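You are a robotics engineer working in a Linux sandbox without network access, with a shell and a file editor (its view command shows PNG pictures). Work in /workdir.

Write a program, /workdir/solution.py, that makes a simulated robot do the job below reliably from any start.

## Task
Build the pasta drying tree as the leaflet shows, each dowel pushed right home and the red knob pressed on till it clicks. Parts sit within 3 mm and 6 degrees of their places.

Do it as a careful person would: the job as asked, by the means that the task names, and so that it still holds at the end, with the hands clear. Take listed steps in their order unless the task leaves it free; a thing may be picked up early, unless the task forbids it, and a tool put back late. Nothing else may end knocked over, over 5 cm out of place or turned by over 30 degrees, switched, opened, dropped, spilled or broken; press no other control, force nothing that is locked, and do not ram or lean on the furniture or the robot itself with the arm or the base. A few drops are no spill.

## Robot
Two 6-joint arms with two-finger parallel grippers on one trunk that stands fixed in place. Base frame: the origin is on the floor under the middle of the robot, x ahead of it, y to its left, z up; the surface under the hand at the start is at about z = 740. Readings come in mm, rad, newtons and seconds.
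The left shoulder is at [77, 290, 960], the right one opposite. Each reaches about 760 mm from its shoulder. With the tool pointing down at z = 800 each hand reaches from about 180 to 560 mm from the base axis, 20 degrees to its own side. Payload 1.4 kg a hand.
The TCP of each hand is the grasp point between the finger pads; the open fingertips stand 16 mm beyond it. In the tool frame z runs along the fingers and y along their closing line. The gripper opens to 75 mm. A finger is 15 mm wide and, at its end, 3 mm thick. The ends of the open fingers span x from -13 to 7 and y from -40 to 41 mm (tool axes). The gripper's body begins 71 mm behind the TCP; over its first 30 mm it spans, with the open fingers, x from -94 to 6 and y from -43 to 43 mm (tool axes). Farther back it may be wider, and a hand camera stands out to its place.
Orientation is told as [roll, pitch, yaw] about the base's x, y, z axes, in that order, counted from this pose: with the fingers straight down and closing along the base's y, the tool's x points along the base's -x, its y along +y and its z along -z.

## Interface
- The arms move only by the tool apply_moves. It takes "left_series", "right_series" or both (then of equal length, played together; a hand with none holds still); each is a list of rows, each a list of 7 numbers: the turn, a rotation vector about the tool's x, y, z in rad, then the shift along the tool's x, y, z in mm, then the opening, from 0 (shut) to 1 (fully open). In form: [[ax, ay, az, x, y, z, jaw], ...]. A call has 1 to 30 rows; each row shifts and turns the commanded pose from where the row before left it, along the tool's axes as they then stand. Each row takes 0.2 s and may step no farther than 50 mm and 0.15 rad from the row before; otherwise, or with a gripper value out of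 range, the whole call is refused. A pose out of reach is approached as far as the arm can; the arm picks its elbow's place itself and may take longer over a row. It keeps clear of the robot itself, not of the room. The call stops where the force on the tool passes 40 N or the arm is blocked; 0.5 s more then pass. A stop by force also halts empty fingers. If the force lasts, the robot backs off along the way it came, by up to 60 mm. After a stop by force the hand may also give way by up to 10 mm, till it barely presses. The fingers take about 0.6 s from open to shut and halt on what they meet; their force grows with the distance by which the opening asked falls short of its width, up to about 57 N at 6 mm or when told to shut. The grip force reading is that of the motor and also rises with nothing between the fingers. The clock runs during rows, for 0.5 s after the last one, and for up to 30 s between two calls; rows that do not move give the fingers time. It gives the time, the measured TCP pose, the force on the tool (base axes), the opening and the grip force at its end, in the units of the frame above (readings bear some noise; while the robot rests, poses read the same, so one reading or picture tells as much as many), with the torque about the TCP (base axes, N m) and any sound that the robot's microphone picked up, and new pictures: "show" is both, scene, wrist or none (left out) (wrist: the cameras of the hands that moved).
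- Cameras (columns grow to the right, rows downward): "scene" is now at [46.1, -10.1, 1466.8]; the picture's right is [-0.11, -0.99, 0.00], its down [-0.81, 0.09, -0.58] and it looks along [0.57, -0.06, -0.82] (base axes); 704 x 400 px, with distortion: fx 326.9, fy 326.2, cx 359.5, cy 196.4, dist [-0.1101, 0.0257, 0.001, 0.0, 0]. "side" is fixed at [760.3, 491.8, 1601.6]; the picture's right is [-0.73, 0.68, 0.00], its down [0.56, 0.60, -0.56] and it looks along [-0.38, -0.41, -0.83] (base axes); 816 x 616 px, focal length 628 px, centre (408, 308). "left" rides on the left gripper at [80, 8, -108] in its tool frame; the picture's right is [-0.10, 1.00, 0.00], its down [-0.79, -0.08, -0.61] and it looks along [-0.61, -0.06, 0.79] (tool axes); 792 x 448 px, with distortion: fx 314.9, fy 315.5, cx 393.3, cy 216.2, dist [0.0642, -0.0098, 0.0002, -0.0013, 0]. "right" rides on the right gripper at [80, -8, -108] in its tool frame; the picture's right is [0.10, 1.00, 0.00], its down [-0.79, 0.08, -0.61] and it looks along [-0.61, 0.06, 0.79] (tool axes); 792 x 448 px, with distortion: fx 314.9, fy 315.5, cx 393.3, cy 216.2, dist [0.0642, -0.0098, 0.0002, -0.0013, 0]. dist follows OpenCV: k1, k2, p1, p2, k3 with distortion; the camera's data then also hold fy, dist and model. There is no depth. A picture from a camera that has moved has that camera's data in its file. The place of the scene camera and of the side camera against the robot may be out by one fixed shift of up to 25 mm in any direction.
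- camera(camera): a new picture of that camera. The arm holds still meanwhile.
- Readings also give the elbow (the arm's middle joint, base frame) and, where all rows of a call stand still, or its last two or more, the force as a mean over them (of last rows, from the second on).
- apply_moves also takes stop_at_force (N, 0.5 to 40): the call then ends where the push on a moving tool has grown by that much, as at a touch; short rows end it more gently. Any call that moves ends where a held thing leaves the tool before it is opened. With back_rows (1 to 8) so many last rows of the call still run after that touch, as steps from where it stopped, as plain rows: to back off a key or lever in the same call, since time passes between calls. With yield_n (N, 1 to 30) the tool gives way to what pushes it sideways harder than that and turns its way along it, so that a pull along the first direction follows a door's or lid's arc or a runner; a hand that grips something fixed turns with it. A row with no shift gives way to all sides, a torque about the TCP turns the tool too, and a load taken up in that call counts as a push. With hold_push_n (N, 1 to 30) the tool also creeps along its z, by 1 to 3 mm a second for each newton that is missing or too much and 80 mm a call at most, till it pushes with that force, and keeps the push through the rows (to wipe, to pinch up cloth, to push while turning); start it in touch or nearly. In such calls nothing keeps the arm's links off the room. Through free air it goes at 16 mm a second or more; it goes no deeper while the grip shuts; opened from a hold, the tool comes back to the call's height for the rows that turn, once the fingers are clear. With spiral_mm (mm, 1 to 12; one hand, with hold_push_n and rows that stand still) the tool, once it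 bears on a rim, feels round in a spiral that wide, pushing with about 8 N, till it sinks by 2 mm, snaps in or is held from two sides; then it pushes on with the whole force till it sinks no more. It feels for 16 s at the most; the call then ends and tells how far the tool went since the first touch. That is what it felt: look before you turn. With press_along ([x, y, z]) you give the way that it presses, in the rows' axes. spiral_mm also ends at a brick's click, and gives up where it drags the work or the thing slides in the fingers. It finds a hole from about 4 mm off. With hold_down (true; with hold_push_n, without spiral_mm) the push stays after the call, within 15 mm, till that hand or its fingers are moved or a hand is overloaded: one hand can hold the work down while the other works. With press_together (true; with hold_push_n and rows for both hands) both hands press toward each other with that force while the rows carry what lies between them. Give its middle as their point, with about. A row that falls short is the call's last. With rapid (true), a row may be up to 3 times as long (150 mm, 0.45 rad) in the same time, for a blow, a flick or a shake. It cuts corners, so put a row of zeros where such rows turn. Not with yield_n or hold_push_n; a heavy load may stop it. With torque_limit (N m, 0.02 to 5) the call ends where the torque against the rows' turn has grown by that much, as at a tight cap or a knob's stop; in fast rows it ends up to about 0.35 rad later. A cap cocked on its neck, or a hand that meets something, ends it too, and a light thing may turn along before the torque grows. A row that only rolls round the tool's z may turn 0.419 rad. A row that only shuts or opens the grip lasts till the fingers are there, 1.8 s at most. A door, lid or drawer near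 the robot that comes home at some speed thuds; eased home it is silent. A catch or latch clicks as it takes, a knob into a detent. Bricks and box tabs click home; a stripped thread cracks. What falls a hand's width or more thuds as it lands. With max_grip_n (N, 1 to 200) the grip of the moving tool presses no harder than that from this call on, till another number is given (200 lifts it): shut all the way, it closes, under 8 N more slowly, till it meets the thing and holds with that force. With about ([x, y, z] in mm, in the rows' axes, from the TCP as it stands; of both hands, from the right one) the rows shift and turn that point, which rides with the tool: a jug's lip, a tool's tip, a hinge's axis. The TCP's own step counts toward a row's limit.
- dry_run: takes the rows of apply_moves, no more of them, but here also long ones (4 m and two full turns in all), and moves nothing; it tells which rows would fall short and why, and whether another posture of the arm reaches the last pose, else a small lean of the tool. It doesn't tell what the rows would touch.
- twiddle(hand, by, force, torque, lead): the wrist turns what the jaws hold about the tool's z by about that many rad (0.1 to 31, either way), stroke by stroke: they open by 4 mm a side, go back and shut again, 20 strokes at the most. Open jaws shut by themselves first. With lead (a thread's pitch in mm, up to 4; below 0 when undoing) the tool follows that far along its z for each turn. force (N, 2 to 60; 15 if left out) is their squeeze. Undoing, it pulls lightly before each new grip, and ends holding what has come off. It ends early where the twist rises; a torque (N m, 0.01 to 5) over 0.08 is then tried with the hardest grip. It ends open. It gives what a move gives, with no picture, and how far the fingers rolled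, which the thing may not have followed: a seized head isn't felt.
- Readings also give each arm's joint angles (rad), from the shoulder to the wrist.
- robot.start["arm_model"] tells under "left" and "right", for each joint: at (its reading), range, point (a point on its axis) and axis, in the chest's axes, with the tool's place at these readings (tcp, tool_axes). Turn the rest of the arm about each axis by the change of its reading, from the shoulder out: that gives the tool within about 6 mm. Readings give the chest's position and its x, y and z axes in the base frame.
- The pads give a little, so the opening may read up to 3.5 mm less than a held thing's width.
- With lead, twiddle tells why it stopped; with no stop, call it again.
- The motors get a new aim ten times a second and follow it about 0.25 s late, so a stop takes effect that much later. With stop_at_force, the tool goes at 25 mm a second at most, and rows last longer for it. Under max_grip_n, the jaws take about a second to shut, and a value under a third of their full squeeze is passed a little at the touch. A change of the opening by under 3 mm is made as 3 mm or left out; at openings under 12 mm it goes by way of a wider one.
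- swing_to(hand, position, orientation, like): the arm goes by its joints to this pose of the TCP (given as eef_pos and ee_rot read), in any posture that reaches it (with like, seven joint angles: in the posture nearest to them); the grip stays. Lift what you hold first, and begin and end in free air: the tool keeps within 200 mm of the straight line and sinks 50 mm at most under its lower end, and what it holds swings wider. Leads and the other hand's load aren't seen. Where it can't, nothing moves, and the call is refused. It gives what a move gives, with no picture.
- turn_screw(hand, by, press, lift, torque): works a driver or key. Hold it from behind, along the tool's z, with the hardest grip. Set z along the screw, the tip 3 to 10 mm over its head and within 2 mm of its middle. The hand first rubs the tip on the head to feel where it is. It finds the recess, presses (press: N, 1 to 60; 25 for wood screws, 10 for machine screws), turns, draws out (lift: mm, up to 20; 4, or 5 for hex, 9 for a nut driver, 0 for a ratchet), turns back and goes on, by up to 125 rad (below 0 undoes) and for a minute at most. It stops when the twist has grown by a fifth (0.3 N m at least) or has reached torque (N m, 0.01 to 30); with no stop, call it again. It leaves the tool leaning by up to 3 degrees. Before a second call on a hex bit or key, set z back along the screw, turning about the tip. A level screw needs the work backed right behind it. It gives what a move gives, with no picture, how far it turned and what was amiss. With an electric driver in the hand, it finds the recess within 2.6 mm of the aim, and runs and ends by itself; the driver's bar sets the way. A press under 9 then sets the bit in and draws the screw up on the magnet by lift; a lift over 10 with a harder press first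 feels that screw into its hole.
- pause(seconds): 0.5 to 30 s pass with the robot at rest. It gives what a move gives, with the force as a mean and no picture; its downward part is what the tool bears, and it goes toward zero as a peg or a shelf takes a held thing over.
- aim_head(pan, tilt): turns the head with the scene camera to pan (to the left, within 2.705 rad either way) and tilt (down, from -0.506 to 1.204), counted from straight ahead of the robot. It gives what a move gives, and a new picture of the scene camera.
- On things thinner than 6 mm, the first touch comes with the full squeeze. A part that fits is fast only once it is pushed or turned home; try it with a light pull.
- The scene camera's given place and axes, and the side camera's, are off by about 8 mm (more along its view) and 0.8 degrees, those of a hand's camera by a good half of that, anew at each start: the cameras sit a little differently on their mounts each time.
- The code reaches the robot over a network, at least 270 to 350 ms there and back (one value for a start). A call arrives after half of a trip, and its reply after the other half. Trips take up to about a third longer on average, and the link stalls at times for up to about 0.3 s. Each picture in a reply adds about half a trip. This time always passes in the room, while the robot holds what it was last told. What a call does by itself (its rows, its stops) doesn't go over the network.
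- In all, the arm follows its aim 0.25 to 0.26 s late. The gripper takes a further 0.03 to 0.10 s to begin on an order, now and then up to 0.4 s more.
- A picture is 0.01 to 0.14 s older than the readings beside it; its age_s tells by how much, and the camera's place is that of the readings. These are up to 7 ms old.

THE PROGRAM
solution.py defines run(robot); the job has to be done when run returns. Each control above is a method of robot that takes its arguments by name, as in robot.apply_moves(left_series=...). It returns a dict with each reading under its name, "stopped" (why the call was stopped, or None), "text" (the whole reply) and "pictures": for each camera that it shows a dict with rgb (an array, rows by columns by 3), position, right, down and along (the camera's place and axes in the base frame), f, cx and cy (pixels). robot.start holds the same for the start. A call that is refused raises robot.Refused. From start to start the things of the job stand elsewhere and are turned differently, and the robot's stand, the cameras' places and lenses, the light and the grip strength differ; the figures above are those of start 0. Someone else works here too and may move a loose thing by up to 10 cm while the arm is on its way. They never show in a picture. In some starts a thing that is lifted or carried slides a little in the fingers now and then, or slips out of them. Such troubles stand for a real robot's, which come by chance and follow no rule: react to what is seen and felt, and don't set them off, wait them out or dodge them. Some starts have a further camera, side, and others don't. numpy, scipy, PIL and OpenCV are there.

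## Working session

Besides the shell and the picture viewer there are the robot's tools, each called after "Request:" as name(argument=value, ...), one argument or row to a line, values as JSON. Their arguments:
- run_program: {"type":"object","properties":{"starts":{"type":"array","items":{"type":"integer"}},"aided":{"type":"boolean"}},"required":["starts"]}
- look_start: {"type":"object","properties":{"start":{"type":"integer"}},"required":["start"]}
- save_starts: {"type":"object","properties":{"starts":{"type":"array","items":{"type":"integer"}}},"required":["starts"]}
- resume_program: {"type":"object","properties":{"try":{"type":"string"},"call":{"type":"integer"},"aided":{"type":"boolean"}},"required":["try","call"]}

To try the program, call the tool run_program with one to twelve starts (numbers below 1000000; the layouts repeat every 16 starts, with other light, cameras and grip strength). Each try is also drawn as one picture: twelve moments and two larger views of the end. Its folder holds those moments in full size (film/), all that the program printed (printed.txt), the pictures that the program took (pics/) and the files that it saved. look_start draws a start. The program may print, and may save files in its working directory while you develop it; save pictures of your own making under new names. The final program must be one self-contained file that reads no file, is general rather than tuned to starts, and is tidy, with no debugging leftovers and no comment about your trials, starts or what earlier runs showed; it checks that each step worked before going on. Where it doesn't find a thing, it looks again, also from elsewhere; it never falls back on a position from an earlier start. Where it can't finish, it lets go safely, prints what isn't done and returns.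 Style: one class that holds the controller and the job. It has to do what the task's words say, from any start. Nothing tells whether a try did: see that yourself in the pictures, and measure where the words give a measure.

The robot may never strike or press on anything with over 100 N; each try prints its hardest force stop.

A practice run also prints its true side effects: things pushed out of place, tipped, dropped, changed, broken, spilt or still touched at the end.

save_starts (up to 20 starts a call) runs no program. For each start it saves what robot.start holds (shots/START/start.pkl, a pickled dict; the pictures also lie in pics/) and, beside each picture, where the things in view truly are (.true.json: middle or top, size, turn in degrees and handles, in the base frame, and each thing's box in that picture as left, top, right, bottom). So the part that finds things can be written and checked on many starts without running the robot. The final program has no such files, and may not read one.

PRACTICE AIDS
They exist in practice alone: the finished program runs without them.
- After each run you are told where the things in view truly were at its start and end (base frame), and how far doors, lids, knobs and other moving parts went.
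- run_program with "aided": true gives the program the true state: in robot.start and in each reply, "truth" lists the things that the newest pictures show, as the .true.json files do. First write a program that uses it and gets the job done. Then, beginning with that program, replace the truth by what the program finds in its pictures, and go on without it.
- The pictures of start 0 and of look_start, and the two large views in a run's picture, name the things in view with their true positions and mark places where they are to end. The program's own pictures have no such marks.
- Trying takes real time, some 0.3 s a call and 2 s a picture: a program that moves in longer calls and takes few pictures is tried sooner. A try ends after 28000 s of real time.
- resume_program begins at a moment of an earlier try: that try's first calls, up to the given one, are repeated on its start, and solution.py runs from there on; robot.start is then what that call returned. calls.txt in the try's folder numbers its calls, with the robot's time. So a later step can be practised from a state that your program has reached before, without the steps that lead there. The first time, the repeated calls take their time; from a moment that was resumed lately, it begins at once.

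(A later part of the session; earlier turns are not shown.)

```bash
cd /workdir; md5sum solution.py dev/solution_v8.py; wc -l solution.py; ls dev; ls runs 2>/dev/null | tail -30
```

```text
d13744f92b876e759ae76fd0163f958c  solution.py
d13744f92b876e759ae76fd0163f958c  dev/solution_v8.py
2083 solution.py
armdraw.py
base.py
build.sh
cal.pkl
cal2.pkl
cal3.py
dcases.py
debug.py
dims.py
dropshow.py
droptest.py
dry.py
dry2.py
dry3.py
dry4.py
dry5.py
dry6.py
dtest.py
dtest2.py
dtest3.py
dtest4.py
dtest5.py
dtest6.py
ed.py
entries.py
entries2.py
fake.py
fake2.py
fake3.py
fake_lying.py
fin.py
fingerfit.py
fingerfit2.py
fitlib.py
fk.sh
forces.py
hist.py
hook.py
kin.py
knobfit.py
knobtest.py
last.sh
lay.py
main.py
mem.py
mem2.py
mon.sh
mon.txt
mont.py
mounts.pkl
multi.py
off.py
pair.py
replay.py
rs.sh
script.py
script_dowel.py
script_drop.py
script_drop2.py
script_drop3.py
script_drop4.py
script_mount.py
script_push.py
script_run.py
slid.pkl
slid.py
slid1.py
slid2.py
solution_v5.py
solution_v8.py
src
src_v1
src_v2
src_v3
src_v4
src_v5
src_v6a
src_v6b
src_v6c
src_v6d
src_v7
src_v8
survey_test.py
t.py
t10.py
t11.py
t12.py
t13.py
t2.py
t3.py
t4.py
t5.py
t6.py
t7.py
t8.py
t9.py
verd.pkl
verd.py
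verd2.py
vis.py
zoom.py
044_start40
044_start41
044_start42
044_start43
044_start44
044_start46
045_start32
045_start33
045_start35
045_start37
045_start38
045_start39
045_start40
045_start41
045_start42
045_start43
045_start44
045_start46
046_start112
046_start113
046_start114
046_start115
046_start116
046_start117
046_start118
046_start119
046_start120
046_start121
046_start122
046_start123
```

```bash
cd /workdir/dev; cat src/50_filter* src/55_survey*
```

```text
# ---------------------------------------------------------------------------------------------- the job

ARM_ERROR = np.diag((np.array([1.5, 1.5, 1.5, 2.0, 2.0, 3.0]) * DEGREE) ** 2)
ARM_PLAY = spread(1.8, 0.45)
READING_NOISE = spread(0.4, 0.1)
BEST_SITE = np.array([400.0, -60.0])
HEIGHTS = {'plain': BAR_HEIGHT, 'drilled': BAR_HEIGHT + PLAIN_HEIGHT, 'knob': BAR_HEIGHT + PLAIN_HEIGHT + DRILLED_HEIGHT}
SITE_RADIUS = 165.0                # round the post, the table has to be free for the base to turn
KEEP_OFF = {'plain': 175.0, 'drilled': 175.0, 'knob': 270.0}   # nearer to the site, a part is in the way or out of reach
PUSH_HEADING = 103 * DEGREE        # where a hole points while its dowel is pushed in
LIGHT_PUSH, STRONGEST_PUSH = 4.5, 33.0   # N
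LONGEST_LEAD = 0.43                # rad; a joint that lags farther behind its aim counts as blocked
FOUND = 0.42                       # the least support with which a thing counts as seen
TRIES = 6
LOOKOUTS = (('right', (480, -330, 870)), ('left', (480, 330, 870)), ('right', (480, -60, 870)), ('left', (480, 60, 870)))
PUSHER, HOLDER = 'left', 'right'


class Job:
    """Sees, plans and moves. A step that fails raises RuntimeError and is tried again after a fresh look."""

    def __init__(self, robot):
        self.robot = robot
        self.values, self.parents, self.slots, self.covariance = {}, {}, {}, np.zeros((0, 0))
        self.joints, self.gap, self.force, self.bracket = {}, {}, {}, {}
        self.lost, self.unchecked, self.table, self.site = set(KINDS), set(), None, None
        self.taken, self.seats, self.placed, self.bad_holds, self.snapped = {}, {}, {}, [], False
        self.dropped, self.left_at, self.refuted, self.origins = set(), {}, [], {}
        self.put('stand', None, frame(), spread(15, 0))
        self.put('neck', 'stand', frame(), spread(0, 0))
        self.put('scene', 'neck', frame(), spread((6, 6, 10), 0.7))
        for hand in HANDS:
            self.put(f'{hand} arm', None, np.zeros(6), ARM_ERROR)
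            self.put(f'{hand} hand', f'{hand} arm', frame(), ARM_PLAY)
        self.read(robot.start)
        for hand in HANDS:
            given = view_of(hand, robot.start['pictures'][hand]).given
            self.bracket[hand] = inverse(arm_at(hand, self.joints[hand]).tool) @ given
            self.put(hand, f'{hand} hand', self.bracket[hand], spread(4, 0.35))
        self.aim = dict(self.joints)
        self.trim = {hand: np.zeros(6) for hand in HANDS}
        self.jaw = dict.fromkeys(HANDS, FULL_GAP)

    # ------------------------------------------------------------------------------------------ the filter
    # Every camera, hand and thing is a node whose value is its pose on its parent; an arm's value is the
    # error of its joint readings. The covariance covers small changes of all the values.

    def put(self, name, parent, value, doubt):
        """Sets a node anew, forgetting what was known of it."""
        if name not in self.slots:
            self.slots[name] = slice(len(self.covariance), len(self.covariance) + 6)
            self.covariance = np.pad(self.covariance, (0, 6))
        slot = self.slots[name]
        self.covariance[slot], self.covariance[:, slot] = 0, 0
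        self.covariance[slot, slot] = doubt
        self.values[name], self.parents[name] = value, parent

    def loosen(self, name, doubt):
        self.covariance[self.slots[name], self.slots[name]] += doubt

    def locate(self, name):
        """A node's pose in the base frame, and how that moves with the values."""
        if name is None:
            return frame(), np.zeros((6, len(self.covariance)))
        pose, slopes = self.locate(self.parents[name])
        if name.endswith(' arm'):
            hand = name.split()[0]
            arm = arm_at(hand, self.joints[hand] + self.values[name])
            slopes[:, self.slots[name]] = np.c_[np.cross(arm.points, arm.axes), arm.axes].T
            return arm.tool, slopes
        pose = pose @ self.values[name]
        slopes[:, self.slots[name]] = adjoint(pose)
        return pose, slopes

    def pose(self, name):
        return self.locate(name)[0]

    def lineage(self, name):
        return [] if name is None else [name, *self.lineage(self.parents[name])]

    def things(self):
        return [name for name in KINDS if name in self.values and not self.lost.intersection(self.lineage(name))]

    def parts(self):
        return [name for name in self.things() if KINDS[name].tracked]

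    def riders(self, name):
        """The things that ride on a hand or on a thing, that thing included."""
        return [other for other in self.things() if name in self.lineage(other)]

    def hang(self, name, parent):
        """Makes a node ride on another parent from now on."""
        (pose, slopes), (base, base_slopes) = self.locate(name), self.locate(parent)
        change = np.eye(len(self.covariance))
        change[self.slots[name]] = adjoint(inverse(pose)) @ (slopes - base_slopes)
        self.covariance = change @ self.covariance @ change.T
        self.values[name], self.parents[name] = twist(twist_of(inverse(base) @ pose)), parent

    def uproot(self, name, parent):
        """Hangs one of several joined parts on another parent, and the rest of them on that part."""
        chain = [node for node in self.lineage(name) if node in KINDS]
        for node, below in zip(chain, [parent] + chain):
            self.hang(node, below)

    def relabel(self, name, twin):
        """Takes a thing to lie turned in a way that leaves its outline as it is."""
        change = np.eye(len(self.covariance))
        change[self.slots[name], self.slots[name]] = adjoint(inverse(twin))
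        self.covariance = change @ self.covariance @ change.T
        self.values[name] = self.values[name] @ twin

    def stepped(self, values, step):
        return {name: value + step[self.slots[name]] if value.ndim == 1 else value @ twist(step[self.slots[name]])
                for name, value in values.items()}

    def pin(self, name, base, place, doubt):
        """Tells the filter that a node lies at place on base, within this doubt."""
        (pose, slopes), (base_pose, base_slopes) = self.locate(name), self.locate(base)
        slopes = adjoint(inverse(pose)) @ (slopes - base_slopes)
        gain = self.covariance @ slopes.T @ np.linalg.inv(slopes @ self.covariance @ slopes.T + doubt)
        self.values = self.stepped(self.values, gain @ twist_of(inverse(pose) @ base_pose @ place))
        self.covariance = self.covariance - gain @ slopes @ self.covariance

    def read(self, reply):
        for hand in HANDS:
            axes = Rotation.from_euler('xyz', reply[f'{hand}_ee_rot']).as_matrix()
            self.note_posture(hand, frame(reply[f'{hand}_eef_pos'], axes) @ hand_down())
            self.gap[hand], self.force[hand] = reply[f'{hand}_finger_gap'], np.array(reply[f'{hand}_wrist_force'])

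    def note_posture(self, hand, tool):
        """Takes a reading of the tool's pose; the farther the arm has gone, the less is known of its play."""
        joints = joints_at(hand, tool)
        way = length(joints - self.joints.get(hand, joints))
        self.joints[hand] = joints
        if way > 1e-3:
            name, kept = f'{hand} hand', np.exp(-way / 0.8)
            self.values[name] = twist(kept * twist_of(self.values[name]))
            self.covariance[self.slots[name]] *= kept
            self.covariance[:, self.slots[name]] *= kept
            self.loosen(name, (1 - kept ** 2) * ARM_PLAY + READING_NOISE * min(1.0, way / 0.01))

    # ------------------------------------------------------------------------------------------ seeing

    def photo(self, camera):
        view = view_of(camera, self.robot.camera(camera=camera)['pictures'][camera])
        if camera == 'scene':
            self.values['neck'] = view.given
        return view

    def blockers(self, camera, eye=None):
        """All that may stand in a camera's way, by name: solids, their pose in the camera's frame, and a margin."""
        back = inverse(self.pose(camera) if eye is None else eye)
        found = {name: (KINDS[name].fine.solids, back @ self.pose(name), 0.8) for name in self.things()}
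        found['plate'] = (PLATE_SOLIDS, back @ ROBOT_PLATE[0], 0.0)
        for hand in HANDS:
            if hand == camera:
                found[f'{hand} hand'] = (gripper_solids(self.gap[hand])[2:], inverse(self.values[hand]), 1.0)
            else:
                found[f'{hand} hand'] = (gripper_solids(self.gap[hand]), back @ self.pose(f'{hand} hand'), 3.0)
                for k, link in enumerate(arm_at(hand, self.joints[hand]).links[1:4]):
                    found[f'{hand} link {k}'] = (LINK_SOLIDS[k], back @ link, 0.0)
        return found

    def lay(self, sights, root, anew):
        """Lays each sight's edges into its picture; anew also works out which show. Seams between parts have no say."""
        blockers = {camera: self.blockers(camera) for camera in {s.view.camera for s in sights}} if anew else None
        for sight in sights:
            (eye, eye_slopes), (pose, slopes) = self.locate(sight.view.camera), self.locate(sight.name)
            pose = inverse(eye) @ pose
            if anew:
                others = {name: blocker for name, blocker in blockers[sight.view.camera].items() if name != sight.name}
                sight.picks, sight.rim = outline(sight.view, sight.model, pose, others.values())
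                sight.say = np.where(sight.rim, 1, 0.1)
                for solids, place, _ in [others[name] for name in BARS + POSTS if name in others and sight.name in KINDS]:
                    seam = within(solids, carry(inverse(place) @ pose, sight.model.points[sight.picks]), 4.0)
                    sight.rim[seam], sight.say[seam] = False, 0
            sight.line = trace(sight.view, sight.model, pose, sight.picks)
            sight.modes = adjoint(inverse(eye)) @ (slopes - eye_slopes) @ root
        return [sight for sight in sights if len(sight.picks)]

    def hunt(self, sights):
        """A coarse search along the filter's main doubts for the step that best lays the silhouettes on wood."""
        stride = max(1, sum(sight.rim.sum() for sight in sights) // 200)
        rims = [(s, np.flatnonzero(s.rim)[::stride]) for s in sights if s.rim.any()]
        moves = [s.line.slopes[picks].reshape(-1, 6) @ s.modes for s, picks in rims]
        if not moves:
            return 0.0
        _, sizes, modes = np.linalg.svd(np.vstack(moves) / np.sqrt(sum(map(len, moves)) / 2), full_matrices=False)
        modes = modes[sizes > 1.0][:8].T
        if not modes.size:
            return 0.0
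        random, mean, root = np.random.default_rng(0), np.zeros(modes.shape[1]), 1.3 * np.eye(modes.shape[1])
        for gap, count in ((5, 5000), (4, 2000), (3, 1000), (2.5, 800), (2, 600), (1.5, 600)):
            tries = mean + random.standard_normal((count, len(mean))) @ root.T
            scores = -0.3 * np.sum(tries ** 2, 1)
            for (sight, picks), move in zip(rims, moves):
                pixels = sight.line.pixels[picks] + (tries @ (move @ modes).T).reshape(count, -1, 2)
                reach = gap * sight.line.normals[picks] * (0.5 if sight.view.camera == 'scene' else 1)
                scores += contrast(sight.view.tone, pixels - reach, pixels + reach).sum(1)
            best, weights = tries[np.argsort(-scores)[:30]], np.linspace(1, 0.1, 30) ** 2
            mean = np.average(best, 0, weights)
            root = np.linalg.cholesky(1.5 * np.atleast_2d(np.cov(best.T, aweights=weights)) + 0.03 * root @ root.T)
        return modes @ best[:5].mean(0)

    def settle(self, sights, prior, root, total, widths):
        """Draws the edges home from a first guess, trusting ever narrower bands of pixels round them."""
        for number, width in enumerate(widths):
            self.values = self.stepped(prior, root @ total)
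            shown = self.lay(sights, root, number == 0)
            for sight in shown:
                sight.width = max(0.5, width * (0.6 if sight.view.camera == 'scene' else 1))
                sight.offsets, sight.clear, wooden = edges_near(sight.view, sight.line, max(5, round(2 * sight.width)))
                sight.trust = sight.clear * (wooden if sight.name in KINDS else 1)
                sight.slopes = np.einsum('nij,ni->nj', sight.line.slopes, sight.line.normals)
                sight.density = np.clip(np.r_[length(np.diff(sight.line.pixels, axis=0)), 3] / 3, 0.2, 1)
            step = np.zeros(len(total))
            for _ in range(3):
                information, pull, score = np.eye(len(total)), -total, 0.0
                for sight in shown:
                    weights, offsets = self.match(sight, sight.slopes @ (sight.modes @ step))
                    information = information + sight.modes.T @ (sight.slopes.T * weights @ sight.slopes) @ sight.modes
                    pull = pull + sight.modes.T @ (sight.slopes.T @ (weights * offsets))
                    score += weights.sum()
                step = np.linalg.solve(information, pull)
            total = total + step
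        return Box(total=total, information=information, score=score - 0.5 * total @ total)

    def fit(self, sights):
        """Updates the filter with the edges of these sights, and notes on each which of them were found."""
        sizes, axes = np.linalg.eigh(self.covariance)
        root = axes[:, sizes > 1e-12] * np.sqrt(sizes[sizes > 1e-12])
        prior, still = self.values, np.zeros(root.shape[1])
        guesses = [still, still + self.hunt(self.lay(sights, root, True))]
        best = max((self.settle(sights, prior, root, guess, (4, 3, 2, 1.4, 1)) for guess in guesses), key=lambda fit: fit.score)
        best = self.settle(sights, prior, root, best.total, (1, 0.7, 0.5, 0.5))
        self.values = self.stepped(prior, root @ best.total)
        self.covariance = root @ np.linalg.solve(best.information, root.T)

    @staticmethod
    def match(sight, expected):
        """Picks for each sample the edge that agrees best with the offset expected; gives weights and offsets."""
        sight.errors = np.abs(sight.offsets - expected[:, None])
        agreement = sight.trust / (1 + (sight.errors / (1.5 * sight.width)) ** 2) ** 2
        best = (np.arange(len(expected)), np.argmax(agreement, 1))
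        return agreement[best] * sight.density / max(1.0, sight.width) ** 2, sight.offsets[best]

    @staticmethod
    def merit(sights):
        """How closely the fitted silhouettes lie on edges of wood, from 0 to 1; every picture has about the same say."""
        found, count = 1.5, 2.5
        for sight in [sight for sight in sights if len(sight.picks)]:
            weights = sight.density * sight.rim * min(1, 25 / (sight.density @ sight.rim + 1))
            found, count = found + weights @ (sight.trust / (1 + (sight.errors / 2) ** 4)).max(1), count + weights.sum()
        return found / count

    def support(self, name, sights):
        """The share of a thing's edges that was found, for that way of moving it in which the share is least."""
< truncated lines 258-324 >
...       thing, turns = KINDS[name], self.likenesses(name)
        blockers = [blocker for other, blocker in self.blockers(view.camera).items() if other != name]
        scores = np.zeros(len(turns))
        for k, pose in enumerate(inverse(self.pose(view.camera)) @ self.pose(name) @ turns):
            picks, _ = outline(view, thing.fine, pose, blockers)
            if len(picks):
                offsets, trust, _ = edges_near(view, trace(view, thing.fine, pose, picks), 2)
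                scores[k] = np.sum((trust / (1 + offsets ** 2)).max(1) - 0.2) + 30 * darkness(view, thing, pose, blockers)
        self.relabel(name, turns[np.argmax(scores)])
        self.jog(name, 1, 3)

    # ------------------------------------------------------------------------------------------ finding things

    def find_table(self, view):
        """Finds the table top by its colour, and the leaflet as the large grey patch that stands on it."""
        x, y = np.meshgrid(np.arange(100, 1100, 10.0), np.arange(-900, 900, 10.0), indexing='ij')
        cells = np.stack([x, y, np.full(x.shape, TABLE)], -1)
        points = carry(inverse(self.pose('scene')), cells)
        colour = np.log(sample(cv2.blur(view.image, (3, 3)), project(view, points)) + 5)
        hue = colour - colour.mean(-1, keepdims=True)
        usual = np.median(hue[(x > 300) & (x < 600) & (y > -400) & (y < 200)], 0)
        alike = length(hue - usual) < max(0.08, 0.55 * length(usual))
        self.table = ConvexHull(cells[patches(alike & in_picture(view, points), 0.04)][:, :2]).equations
        patch = cells[patches(~alike & (hue[..., 0] - hue[..., 2] < 0.35) & (self.inside_table(cells) > 0) & (x > 400))]
        if len(patch) > 60:
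            angles = np.arange(-45, 46, 2) * DEGREE
            depths = patch[:, :2] @ np.array([np.cos(angles), np.sin(angles)])
            fronts = depths < np.percentile(depths, 2, axis=0) + 15
            best = np.argmax(fronts.sum(0))
            self.spot('leaflet', frame(patch[fronts[:, best]].mean(0)) @ spin(Z, angles[best]) @ shift(x=-10), view)

    def inside_table(self, points):
        """How far points lie inside the table's edge."""
        return -(points[..., :2] @ self.table[:, :2].T + self.table[:, 2]).max(-1)

    def search(self, view, tone, thing, way, fallen=False):
        """Tries a thing in one stance all over the table, a fallen one also on the bars: gives poses and scores, the best first."""
        eye, middle = self.pose(view.camera), carry(way.pose, thing.middle)
        x, y = np.meshgrid(np.arange(100, 1000, thing.pitch), np.arange(-850, 850, thing.pitch))
        cells = np.stack([x, y, np.full(x.shape, TABLE)], -1)
        for name in [name for name in BARS if fallen and name in self.things()]:
            apart = np.abs(carry(inverse(self.pose(name)), cells))
            cells[np.all(apart[..., :2] < KINDS[name].boxes[0][1][:2], -1), 2] = TABLE + BAR_HEIGHT
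        points = carry(inverse(eye), cells + middle[2] * Z)
        pixels = project(view, points)
        red, green, blue = np.moveaxis(np.log(sample(cv2.blur(view.image, (3, 3)), pixels) + 5), -1, 0)
        likely = red - green > 0.55 if thing is KNOB else red - blue > 0.2
        leaflet = [blocker for name, blocker in self.blockers(view.camera).items() if name == 'leaflet']
        shown = visible(view, points.reshape(-1, 3), leaflet).reshape(likely.shape)
        free = np.isfinite(sample(tone, pixels)) | (cells[..., 2] > TABLE)
        spots = cells[likely & shown & free & (self.inside_table(cells) > -15)]
        rate = partial(ridge if thing is DOWEL else relief, view, tone) if fallen else partial(contrast, tone)
        turned = spin(Z, way.turns) @ shift(*-middle[:2]) @ way.pose
        found = [scan(view, eye, rate, thing, turned, spots[first:first + 500]) for first in range(0, len(spots), 500)]
        poses, scores = (np.concatenate(part) for part in zip((frame()[None], [-1]), *found))
        order = np.argsort(-scores)
        return poses[order], scores[order]

    def has_fallen(self, name):
        return name in self.left_at and (name in self.dropped or name in self.seats)

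    def touches(self, name, pose):
        return self.clearance(place_balls(pose, KINDS[name].balls), self.layout(name)) < 6

    def places(self, view, tone, name):
        """Where a picture most likely shows a lost part, for each way in which it may rest: scores and poses."""
        found, fallen = [], self.has_fallen(name)
        least = 0.3 if name in self.parents.values() or fallen else 0.5
        for way in STANCES[name]:
            poses, scores = self.search(view, tone, KINDS[name], way, fallen)
            if fallen:
                scores -= (length(poses[:, :3, 3] - self.left_at[name]) / 1000) ** 2
            best = poses[np.argmax(scores)]
            if scores.max() > least and (not way.propped or self.touches(name, best)):
                found += [(scores.max(), pose) for pose in best @ way.alike]
            if found and not fallen:
                break
        return found

    def choose_place(self, name, places, view):
        """Of several places of a lost part, the one whose edges fit best and which a close look has not refuted."""
        state, scores = (dict(self.values), dict(self.parents), set(self.lost)), []
        self.put(name, None, frame(), spread(0, 0))
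        covariance = self.covariance
        for score, pose in places:
            self.covariance = covariance.copy()
            self.spot(name, pose, view)
            sights = self.sights([view], [name])
            self.fit(sights)
            refuted = sum(length(pose[:3, 2] - bad[:3, 2]) < 0.5 for other, bad in self.refuted if other == name)
            scores.append(2 * score + self.merit(sights) + self.judge(sights).get(name, 0) - 0.3 * refuted)
            self.values, self.parents, self.lost = (type(part)(part) for part in state)
        self.covariance = covariance
        return places[np.argmax(scores)][1]

    def spot(self, name, pose, view):
        """Enters a thing at a pose from a picture, so that it shares that camera's error. A fallen one may lean on another."""
        thing, eye = KINDS[name], self.pose(view.camera)
        doubt = level_spread(pose, 8, (20, 20, 12 if name in POSTS and stands(pose) else 3))
        ray = unit(carry(inverse(pose), eye[:3, 3]) - thing.middle)
        doubt[:3, :3] += np.outer(ray, ray) * 300 ** 2
        self.put(name, view.camera, inverse(eye) @ pose, doubt)
        self.hang(name, None)
        self.lost.discard(name)
        self.unchecked.add(name)
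        if name in DOWELS and not self.racked(pose):
            self.rest(name, self.draped(name), 8)
        else:
            leans = (self.has_fallen(name) or name in POSTS and not stands(pose)) and self.touches(name, pose)
            self.rest(name, self.pose(name), (3 if name in DOWELS else 15) if leans else 0.2)

    def rest(self, name, pose, doubt):
        """Tells the filter that a thing lies as high and as level as at this pose."""
        self.pin(name, None, pose, level_spread(pose, (1e3, 1e3, doubt), (doubt / 2, doubt / 2, 1e3)))

    def draped(self, name):
        """The pose in which a dowel would come to rest on what lies beneath it."""
        pose, heights = self.pose(name), TABLE + np.arange(70, 4, -1)
        turns = spin(unit(np.cross(Z, pose[:3, 2])), np.arcsin(pose[2, 2]) + np.arange(-24, 25) * DEGREE)
        poses = shift(*carry(pose, DOWEL.middle)[:2], heights)[:, None] @ turns @ frame(axes=pose[:3, :3]) @ frame(-DOWEL.middle)
        balls = place_balls(poses, np.array([(0, 0, z, 4.9) for z in np.arange(2, DOWEL_LENGTH, 4)]))
        beneath = {other: shift(z=-NOTCHES * (other == 'rack')) @ place for other, place in self.layout(name).items()
                   if place[2, 3] < TABLE + 80 and other not in POSTS}
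        gaps = [(balls[..., 2] - balls[..., 3]).min(-1) - TABLE, *gaps_to_things(balls, beneath)]
        falls = np.cumprod(np.min(gaps, 0) > 0, 0).sum(0)
        return poses[falls.max() - 1, round(np.flatnonzero(falls == falls.max()).mean())]

    def bed(self, name):
        """Tells the filter what a fallen part lies on: the table, unless it was seen to lie on something else."""
        pose = self.pose(name)
        height = carry(pose, KINDS[name].fine.points)[:, 2].min() - TABLE
        if name in DOWELS and not self.racked(pose):
            pose = self.draped(name)
            self.rest(name, pose, 0.3 if carry(pose, DOWEL.middle)[2] < TABLE + 5.5 else 3)
        elif height < 10 and name not in DOWELS:
            self.loosen(name, spread(abs(height), 0))
            self.rest(name, shift(z=-height) @ pose, 0.3)

    def jog(self, name, shift_doubt, turn_doubt):
        """Allows for a thing's having slid on the table."""
        self.loosen(name, level_spread(self.pose(name), (shift_doubt, shift_doubt, 0), (0, 0, turn_doubt)))

    def refit(self, name, views):
        """Looks for a held part that may have slid between the pads, from several first guesses. Gives its support."""
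        sights, values, covariance, fits = self.sights(views, [name]), self.values, self.covariance, []
        if not sights:
            return 1.0
        lengthwise = spread(np.where(KINDS[name].boxes[0][1] > 40, 6, 0.3), 0.3)
        turns = [0] if name == 'knob' else np.arange(-18, 19, 6) * DEGREE
        for turn, slack in [(0, 0)] + [(turn, 1) for turn in turns]:
            self.values, self.covariance = {**values, name: spin(Y, turn) @ values[name]}, covariance.copy()
            turned = adjoint(inverse(self.values[name]))
            for doubt in (turned @ spread((6, 0.5, 6), (1, 4, 1)) @ turned.T, lengthwise) if slack else [0]:
                self.loosen(name, doubt)
                self.fit(sights)
            merit, support = self.merit(sights), self.judge(sights).get(name, 1)
            fits.append((merit + 0.3 * support - 0.08 * slack, support, self.values, self.covariance))
            if not slack and min(merit, support) > 0.75:
                break
        _, support, *best = max(fits, key=lambda fit: fit[0])
        self.values, self.covariance = best if support > FOUND else (values, covariance)
        return support

    def rattle(self):
        """Allows for the joined parts' having moved within the play of their joints."""
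        for name, join in self.placed.items():
            self.loosen(name if self.parents[name] == join.base else join.base, join.wobble ** 2 * spread(0.8, (0.5, 0.5, 1.2)))
            self.pin(name, join.base, self.seats[name], spread(0.35, (0.9, 0.9, 3.0)))

    def loose(self):
        return [name for name in self.parts() if self.parents[name] is None]

    def strays(self):
        """The parts that may have gone elsewhere: the loose ones, and those that fell over their seats."""
        return [name for name in self.parts() if self.parents[name] is None or name in self.dropped and self.on_seat(name)]

    def missing(self):
        return [name for name in self.lost if KINDS[name].tracked]

    def on_seat(self, name):
        """Whether a part was last known on its seat, but not yet found to be home."""
        return name in self.seats and name not in self.placed and self.parents[name] in KINDS

    def unexplained(self, view):
        """A picture's tone, blanked where it shows parts that are accounted for."""
        tone = view.tone.copy()
        for name in KINDS:
            if name in self.parts() or self.on_seat(name) and self.parents[name] in self.parts():
                blank(view, self.pose(view.camera), tone, KINDS[name], self.pose(name))
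        return tone

    def pick_out(self, view):
        """Looks in one picture for all the parts that are lost."""
        eye, tone, found = self.pose(view.camera), self.unexplained(view), {}
        if 'rack' not in self.lost:
            blank(view, eye, tone, RACK, self.pose('rack'))
        for name in ('foot', 'cross', 'drilled', 'plain', 'knob'):
            if name in self.lost and not (name != 'foot' and 'foot' in self.lost and self.parents.get('cross') == 'foot'):
                places = self.places(view, tone, name)
                if places:
                    found[name] = places[0][1] if len(places) == 1 else self.choose_place(name, places, view)
                    blank(view, eye, tone, KINDS[name], found[name])
        if 'foot' in found and 'cross' in found:
            bars = (found['foot'] @ spin(Z, np.pi / 2), found['cross'])
            nearby = shift(*mesh((-4, 0, 4), (-8, -4, 0, 4, 8)))
            holes = [max(darkness(view, CROSS, pose) for pose in inverse(eye) @ bar @ nearby) for bar in bars]
            if holes[0] > holes[1]:
                found['cross'], found['foot'] = bars[0], bars[1] @ spin(Z, np.pi / 2)
        elif 'foot' in found and self.parents.get('cross') == 'foot':
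            turn = heading(found['foot'][:3, 0]) - heading(self.pose('foot')[:3, 0])
            found['foot'] = found['foot'] @ spin(Z, wrapped(turn, np.pi / 2) - turn)
        for name, pose in found.items():
            self.spot(name, pose, view)
        if 'foot' not in self.lost:
            found.update(self.pick_out_dowels(view, self.unexplained(view)))
        for name in found:
            self.doubt(self.see([view], [name]), [name])
            self.jog(name, 1.5, 0.5)
        if 'rack' in self.lost and not self.lost.intersection(DOWELS):
            poses = np.array([self.origins.get(name, self.pose(name)) for name in DOWELS])
            self.spot('rack', shift(*carry(poses, DOWEL.middle).mean(0)[:2], TABLE) @ spin(Z, heading(poses[0, :3, 2])), view)

    def racked(self, pose):
        """Whether a dowel at this pose lies across both rails of its rest. They all do at the first look."""
        if 'rack' in self.lost:
            return True
        pose = inverse(self.pose('rack')) @ pose
        return abs(pose[0, 2]) > 0.99 and np.all(np.abs(carry(pose, DOWEL.middle)[:2]) < (30, 160))

    def pick_out_dowels(self, view, tone):
        """Enters the lost dowels that a picture shows, on their rest or wherever they have fallen."""
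        missing, found, later = [name for name in DOWELS if name in self.lost], {}, 'rack' not in self.lost
        if not missing:
            return found
        poses, scores = self.search(view, tone, DOWEL, ON_RACK, later)
        poses = poses[scores > (0.35 if later else 0.45)]
        while missing and len(poses):
            name = missing.pop(0)
            found[name] = poses[0]
            self.spot(name, poses[0], view)
            apart = np.abs(carry(inverse(poses[0]), carry(poses, DOWEL.middle)) - DOWEL.middle)
            poses = poses[(apart[:, 1] > (12 if later else 25)) | (apart[:, 2] > 150)]
        return found

    def doubt(self, seen, names):
        """Gives up those of the named things that were not where they should have shown."""
        self.lost.update(self.unseen(names, seen))
```

```bash
cd /workdir/dev; cat src/60_motion* src/70_steps*
```

```text
    # ------------------------------------------------------------------------------------------ room to move

    def posture(self, hand, poses):
        """The joint readings at which the hand truly has these poses."""
        return joints_at(hand, poses @ inverse(self.values[f'{hand} hand'])) - self.values[f'{hand} arm']

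    def layout(self, *but):
        """The poses of all things but the named ones and what rides on them."""
        return {name: self.pose(name) for name in self.things() if not set(but).intersection(self.lineage(name))}

    def cargo(self, name):
        """The balls that fill a thing and all that rides on it, in the frame of that thing or hand."""
        back = inverse(self.pose(name))
        return np.vstack([np.zeros((0, 4))] + [place_balls(back @ self.pose(other), KINDS[other].balls)
                                               for other in self.riders(name)])

    def body(self, hand, joints, gap, cargo):
        """The balls that fill an arm in these postures: those of the fingers and their load, and all the others."""
        arm = arm_at(hand, joints + self.values[f'{hand} arm'])
        tool = arm.tool @ self.values[f'{hand} hand']
        return (place_balls(tool, np.vstack([finger_balls(gap), cargo])),
                np.concatenate([place_balls(tool, HAND_BALLS), link_balls(arm)], -2))

    def balls(self, hand):
        """The room that an arm claims from the other one."""
        ends, rest = self.body(hand, self.joints[hand], self.gap[hand], self.cargo(f'{hand} hand'))
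        return np.vstack([ends, rest + (0, 0, 0, ARM_GUARD)])

    def room(self, hand, joints, gap, layout, cargo=np.zeros((0, 4)), touch=(), other=None):
        """How far an arm keeps from everything in each posture. The fingers may touch the things named in touch."""
        ends, rest = self.body(hand, joints, gap, cargo)
        whole = np.concatenate([ends, rest], -2)
        gaps = [(whole[..., 2] - whole[..., 3]).min(-1) - TABLE, gap_to_box(whole, *ROBOT_PLATE), gap_to_box(whole, *ROBOT_MAST)]
        gaps.append(gap_to_box(whole[..., :-sum(map(len, LINK_BALLS)), :], frame(SHOULDER[hand]), ARM_FOOT))
        for name, pose in layout.items():
            gaps += gaps_to_things(rest if name in touch else whole, {name: pose})
        if other is not None:
            gaps.append(gap_to_balls(whole, other))
        return np.where(leeway(joints) < 0, -50, np.min(gaps, 0))

    def route(self, hand, goal, margin=22.0):
        """Postures that lead from the present one to goal, clear of everything; none if no way is found."""
        start = np.clip(self.joints[hand], JOINT_LOW + 1e-3, JOINT_HIGH - 1e-3)
        setting = dict(gap=max(self.gap[hand], self.jaw[hand]), layout=self.layout(f'{hand} hand'),
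                       cargo=self.cargo(f'{hand} hand'), other=self.balls(OTHER[hand]))
        ends = np.array([start, goal])
        end_room = self.room(hand, ends, **setting)

        def travel(a, b):
            return length((a - b) * JOINT_LEVER)

        def clear(a, b):
            way = np.linspace(a, b, int(travel(a, b) / 12) + 2)
            needed = np.minimum(margin, (end_room - 1 + 0.08 * travel(way[:, None], ends)).min(1))
            return np.all(self.room(hand, way, **setting) >= needed)

        if clear(start, goal):
            return [goal]
        random = np.random.default_rng(int(margin))
        scatter = random.normal(0, 0.35, (1200, 6)) * random.uniform(0.3, 1.5, (1200, 1))
        vias = start + random.uniform(-0.1, 1.1, (1200, 1)) * (goal - start) + scatter
        over_table = np.all(np.abs(arm_at(hand, vias).tool[:, :3, 3] - (400, 0, 950)) < (300, 560, 300), 1)
        vias = vias[over_table & (self.room(hand, vias, **setting) > margin + 5)]
        vias = vias[np.argsort(travel(vias, start) + travel(vias, goal))]
        vias = np.vstack([vias[:130], vias[130::4]])
        out, back = [], []
        for via in vias:
            leaves, arrives = clear(start, via), clear(via, goal)
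            if leaves and arrives:
                return [via, goal]
            out += [via] * bool(leaves)
            back += [via] * bool(arrives)
        pairs = sorted(((a, b) for a in out for b in back), key=lambda p: travel(start, p[0]) + travel(*p) + travel(p[1], goal))
        for a, b in pairs[:200]:
            if clear(a, b):
                return [a, b, goal]
        return self.route(hand, goal, margin / 2) if margin > 10 else []

    # ------------------------------------------------------------------------------------------ moving

    def send(self, ways):
        """Leads the hands' aims through these postures, a row each, and lets them come to rest."""
        count = max(map(len, ways.values())) + 1
        ways = {hand: np.vstack([self.aim[hand], way, np.repeat(way[-1:], count - len(way), 0)]) for hand, way in ways.items()}
        for first in range(0, count, 30):
            parts, series = {hand: way[first:first + 31] for hand, way in ways.items()}, {}
            for hand, part in parts.items():
                tools = arm_at(hand, part).tool
                steps = [twist_of(step).tolist() for step in inverse(tools[:-1]) @ tools[1:]]
                series[f'{hand}_series'] = [[*step[3:], *step[:3], self.jaw[hand] / FULL_GAP] for step in steps]
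            reply = self.robot.apply_moves(**series)
            self.read(reply)
            self.snapped |= bool(re.search('heard:.*(snap|click)', reply['text']))
            short = re.search(r'out of reach.*?row (\d+)', reply['text'])
            for hand, part in parts.items():
                row = int(short[1]) if short else len(part) + 1
                self.aim[hand] = self.joints[hand] if reply['stopped'] else part[min(row, len(part)) - 1:row + 1].mean(0)
            if reply['stopped'] or short:
                raise RuntimeError(reply['stopped'] or 'the robot cut a move short')

    def paced(self, hand, way, stride):
        """Picks rows from a dense way: easing in and out, and stride mm long at the most."""
        way = np.vstack([self.aim[hand], way])
        tools = arm_at(hand, way).tool
        steps = inverse(tools[:-1]) @ tools[1:]
        turns = Rotation.from_matrix(steps[:, :3, :3]).magnitude()
        along = np.r_[0, np.cumsum(np.maximum(length(steps[:, :3, 3]), 300 * turns) + 1e-6)]
        shares = np.linspace(0, 1, int(1.5 * along[-1] / stride) + 2)[1:]
        return np.column_stack([np.interp(along[-1] * shares ** 2 * (3 - 2 * shares), along, column) for column in way.T])

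    def aims(self, hand, way):
        """The aims under which the soft, rubbing joints follow a way of postures."""
        lead = np.clip((way - np.vstack([self.joints[hand], way[:-1]])) * len(way) / 1e-3, -1, 1)
        return way + self.trim[hand] + JOINT_FRICTION * lead

    def travel(self, hand, goal):
        """Goes to a posture, round whatever is in the way."""
        corners = [self.joints[hand], *self.route(hand, goal)]
        if len(corners) < 2:
            raise RuntimeError(f'the {hand} arm finds no free way')
        for start, end in zip(corners, corners[1:]):
            self.send({hand: self.paced(hand, self.aims(hand, np.linspace(start, end, 30)[1:]), 38)})

    def slide(self, hand, pose, stride=15.0):
        """Goes straight to a pose."""
        way = self.posture(hand, glide(self.pose(f'{hand} hand'), pose, np.linspace(0, 1, 13)[1:]))
        if leeway(way).min() < -0.04:
            raise RuntimeError(f'the {hand} arm does not reach')
        self.send({hand: self.paced(hand, self.aims(hand, way), stride)})

    def nudge(self, hand, pose, tolerance=0.7):
        """Goes straight to a pose in free air, and trims the aim until the readings agree."""
        goal = self.posture(hand, pose)
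        self.slide(hand, pose)
        for _ in range(3):
            miss = twist_of(inverse(arm_at(hand, goal).tool) @ arm_at(hand, self.joints[hand]).tool)
            if length(miss * (1, 1, 1, 120, 120, 120)) < tolerance:
                break
            self.trim[hand] = self.trim[hand] + 0.7 * np.clip(goal - self.joints[hand], -0.03, 0.03)
            self.send({hand: self.aims(hand, goal[None])})

    def advance(self, hand, way):
        """Shifts a hand's aim along a vector at an even pace, so that what the joints bear stays the same."""
        shares = np.linspace(0, 1, int(length(way) / 3) + 2)
        postures = self.posture(hand, frame(np.outer(shares, way)) @ self.pose(f'{hand} hand'))
        self.send({hand: self.aim[hand] + postures[1:] - postures[0]})

    def lead(self, hand, joints, point, force):
        """By how much the joints' aims must lead these postures for the hand to push with this force at this point."""
        arm = arm_at(hand, joints + self.values[f'{hand} arm'])
        return np.cross(arm.axes, point - arm.points) @ force / JOINT_STIFFNESS

    def lean(self, postures, point, forces):
        """Makes hands push from these postures with these forces; they get there in step, and bend a little."""
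        leads = {hand: self.lead(hand, joints, point, forces[hand]) for hand, joints in postures.items()}
        share = LONGEST_LEAD / max([LONGEST_LEAD] + [np.abs(lead).max() for lead in leads.values()])
        aims = {hand: joints + self.trim[hand] + share * leads[hand] for hand, joints in postures.items()}
        ways = {hand: length((aim - self.aim[hand]) * JOINT_LEVER) for hand, aim in aims.items()}
        for hand, way in ways.items():
            self.loosen(f'{hand} hand', spread(0.03 * way, 0.01 * way))
        if max(ways.values(), default=0) > 1:
            self.send({hand: np.linspace(self.aim[hand], aim, 3 + int(max(ways.values()) / 8))[1:] for hand, aim in aims.items()})

    def relax(self):
        """Lets the hands stop pushing where they are."""
        busy = [hand for hand in HANDS if hand in self.taken or np.abs(self.aim[hand] - self.joints[hand]).max() > 0.03]
        self.lean({hand: self.joints[hand] for hand in busy}, np.zeros(3), dict.fromkeys(busy, np.zeros(3)))

    def set_jaws(self, hand, gap):
        self.jaw[hand] = gap
        self.send({hand: self.aim[hand][None]})

    def park(self, hand):
        """Takes a hand out of the way, unless it holds something."""
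        goal = joints_at(hand, PARK[hand])
        if hand not in self.taken and length(goal - self.joints[hand]) > 0.1:
            self.travel(hand, goal)

    def withdraw(self, hand):
        """Draws an empty hand out of a tight place: back along its fingers, or else upward."""
        now = self.pose(f'{hand} hand')
        poses = np.array([now, now @ shift(z=-STAND_OFF), shift(z=STAND_OFF) @ now])
        room = self.room(hand, self.posture(hand, poses), self.gap[hand], self.layout(), other=self.balls(OTHER[hand]))
        if room[0] < 20 and room[1:].max() > room[0]:
            self.slide(hand, poses[1 if room[1] > room[0] else 2])

    def watch(self, hand, point, distance, pitch, through=(), drop=0.0):
        """Brings a hand's camera to where it has a free view of a point, and leaves the other arm room to sink by drop."""
        bearing = heading(point - SHOULDER[hand])
        yaws, pitches, ranges = mesh(np.arange(-75, 76, 15) * DEGREE, np.arange(0, 76, 12.5) * DEGREE,
                                     distance * np.array([1, 1.2, 1.5, 1.9]))
        sight = self.values[hand][:3, 3] + np.outer(ranges, (-np.sin(0.35), 0, np.cos(0.35)))
        poses = frame(point) @ hand_down(pitches, bearing + yaws) @ frame(-sight)
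        joints = self.posture(hand, poses)
        other = np.vstack([self.balls(OTHER[hand]) + (0, 0, -share * drop, 10) for share in (0, 1)])
        room = self.room(hand, joints, self.gap[hand], self.layout(f'{hand} hand'), other=other)
        costs = strain(joints) + 2 * (pitches - pitch) ** 2 + 2 * (ranges / distance - 1) + np.clip(35 - room, 0, None) / 15
        for k in [k for k in np.argsort(costs) if room[k] > 15][:60]:
            eye = poses[k] @ self.values[hand]
            before = carry(inverse(eye), point) * (1 - 32 / ranges[k])
            if any(hidden(carry(inverse(pose), before[None]), inverse(pose)[:3, 3], solids, 8)[0]
                   for name, (solids, pose, _) in self.blockers(hand, eye).items() if name not in (f'{hand} hand', *through)):
                continue
            if self.route(hand, joints[k]):
                self.travel(hand, joints[k])
                return True
        return False

    # ------------------------------------------------------------------------------------------ getting ready

    def get_ready(self):
        """Parks the hands, measures where their cameras sit, and finds the table."""
        for hand in HANDS:
            views = [view_of(hand, self.robot.start['pictures'][hand])]
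            self.travel(hand, joints_at(hand, shift(z=20) @ glide(self.pose(f'{hand} hand'), PARK[hand], [0.5])[0]))
            views.append(self.photo(hand))
            self.park(hand)
            self.find_mount(hand, views + [self.photo(hand)])
        self.find_table(self.overview(0.0))
        self.survey()

    def overview(self, pan):
        view = view_of('scene', self.robot.aim_head(pan=pan, tilt=1.0)['pictures']['scene'])
        self.values['neck'] = view.given
        return view

    def survey(self):
        """Looks over the table till every part is found: from the head, then from the hands. What is nowhere else is on its seat."""
        for hand in HANDS:
            self.park(hand)
        for pan in (0.0, -0.35, 0.35):
            view = self.overview(pan)
            self.doubt(self.see([view]), self.strays())
            self.pick_out(view)
            if not self.missing():
                break
        if pan:
            self.overview(0.0)
        for hand, point in LOOKOUTS:
            if self.missing() and hand not in self.taken and self.watch(hand, np.array(point), 380, 0.3, KINDS):
                view = self.photo(hand)
                self.see([view])
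                self.pick_out(view)
                self.park(hand)
        self.lost -= set(filter(self.on_seat, self.lost))

    def glance(self):
        """Looks whether a loose part has been moved meanwhile, and if so, where to."""
        self.doubt(self.see([self.photo('scene')]), self.loose())
        if self.missing():
            self.survey()

    def free_hands(self):
        return [hand for hand in HANDS if hand not in self.taken]

    def inspect(self, name):
        """Takes a close look at a thing with a hand's camera."""
        middle = carry(self.pose(name), KINDS[name].middle)
        for hand in sorted(self.free_hands(), key=lambda hand: length(middle - SHOULDER[hand])):
            if length(self.pose(f'{OTHER[hand]} hand')[:3, 3] - middle) < 350:
                self.park(OTHER[hand])
            if self.watch(hand, middle + 0.5 * (middle[2] - TABLE) * Z, 240, 0.45, [*self.riders(name), *self.dropped]):
                view = self.photo(hand)
                self.jog(name, 4, 2)
                seen = self.see([view])
                if (name in POSTS or self.has_fallen(name)) and seen.get(name, 0) > FOUND:
                    self.find_turn(name, view)
                    self.bed(name)
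                    seen = self.see([view], [name])
                if name in seen and not self.unseen([name], seen):
                    self.unchecked.discard(name)
                    return
        self.lost.add(name)
        self.refuted.append((name, self.pose(name)))
        raise RuntimeError(f'the {KINDS[name].label} is not where it was')

    def make_sure(self, name):
        """Sees to it that the place of a thing is known from close by."""
        if name not in self.things():
            self.survey()
        if name not in self.things():
            raise RuntimeError(f'the {KINDS[name].label} is nowhere to be seen')
        if name in self.unchecked:
            self.inspect(name)

    def unseen(self, names, seen):
        """Those of the named things that did not show. The parts of the tree are judged as one."""
        tree = {name: seen[name] for name in ('foot', *self.placed) if name in seen}
        return [name for name in names if (np.mean([*tree.values()]) if name in tree else seen.get(name, 1)) <= FOUND]

    def follow(self, names, *cameras):
        """Looks, allowing for the named things' having slid a little. Gives those of them that are not to be found."""
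        views = [self.photo(camera) for camera in cameras]
        carried = [name for name in names if self.parents[name] not in (None, *KINDS) and self.riders(name) == [name]]
        seen = self.see(views, [part for part in self.parts() if part not in carried])
        for name in [name for name in names if seen.get(name, 1) <= FOUND]:
            root = [node for node in self.lineage(name) if node in KINDS][-1]
            if self.on_seat(name):
                self.loosen(name, spread((0.3, 0.3, 8), 2))
            if self.parents[root] is None:
                self.jog(root, 10, 6)
            else:
                self.loosen(root, spread(6, 7))
            before, again = self.pose(root), self.see(views, self.riders(root))
            jump = length((self.pose(root) - before)[:3, 3])
            seen.update({part: support - max(0.2, jump / 60) for part, support in again.items()})
        seen.update({name: self.refit(name, views) for name in carried})
        return self.unseen(names, seen)

    def confirm(self, names, *cameras):
        """Looks, and gives up the step unless the named things are where they were thought to be."""
        missing = self.follow(names, *cameras)
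        self.lost.update(name for name in missing if self.parents[name] is None or self.on_seat(name))
        if missing:
            raise RuntimeError(f'the {KINDS[missing[0]].label} is not where it was')
```

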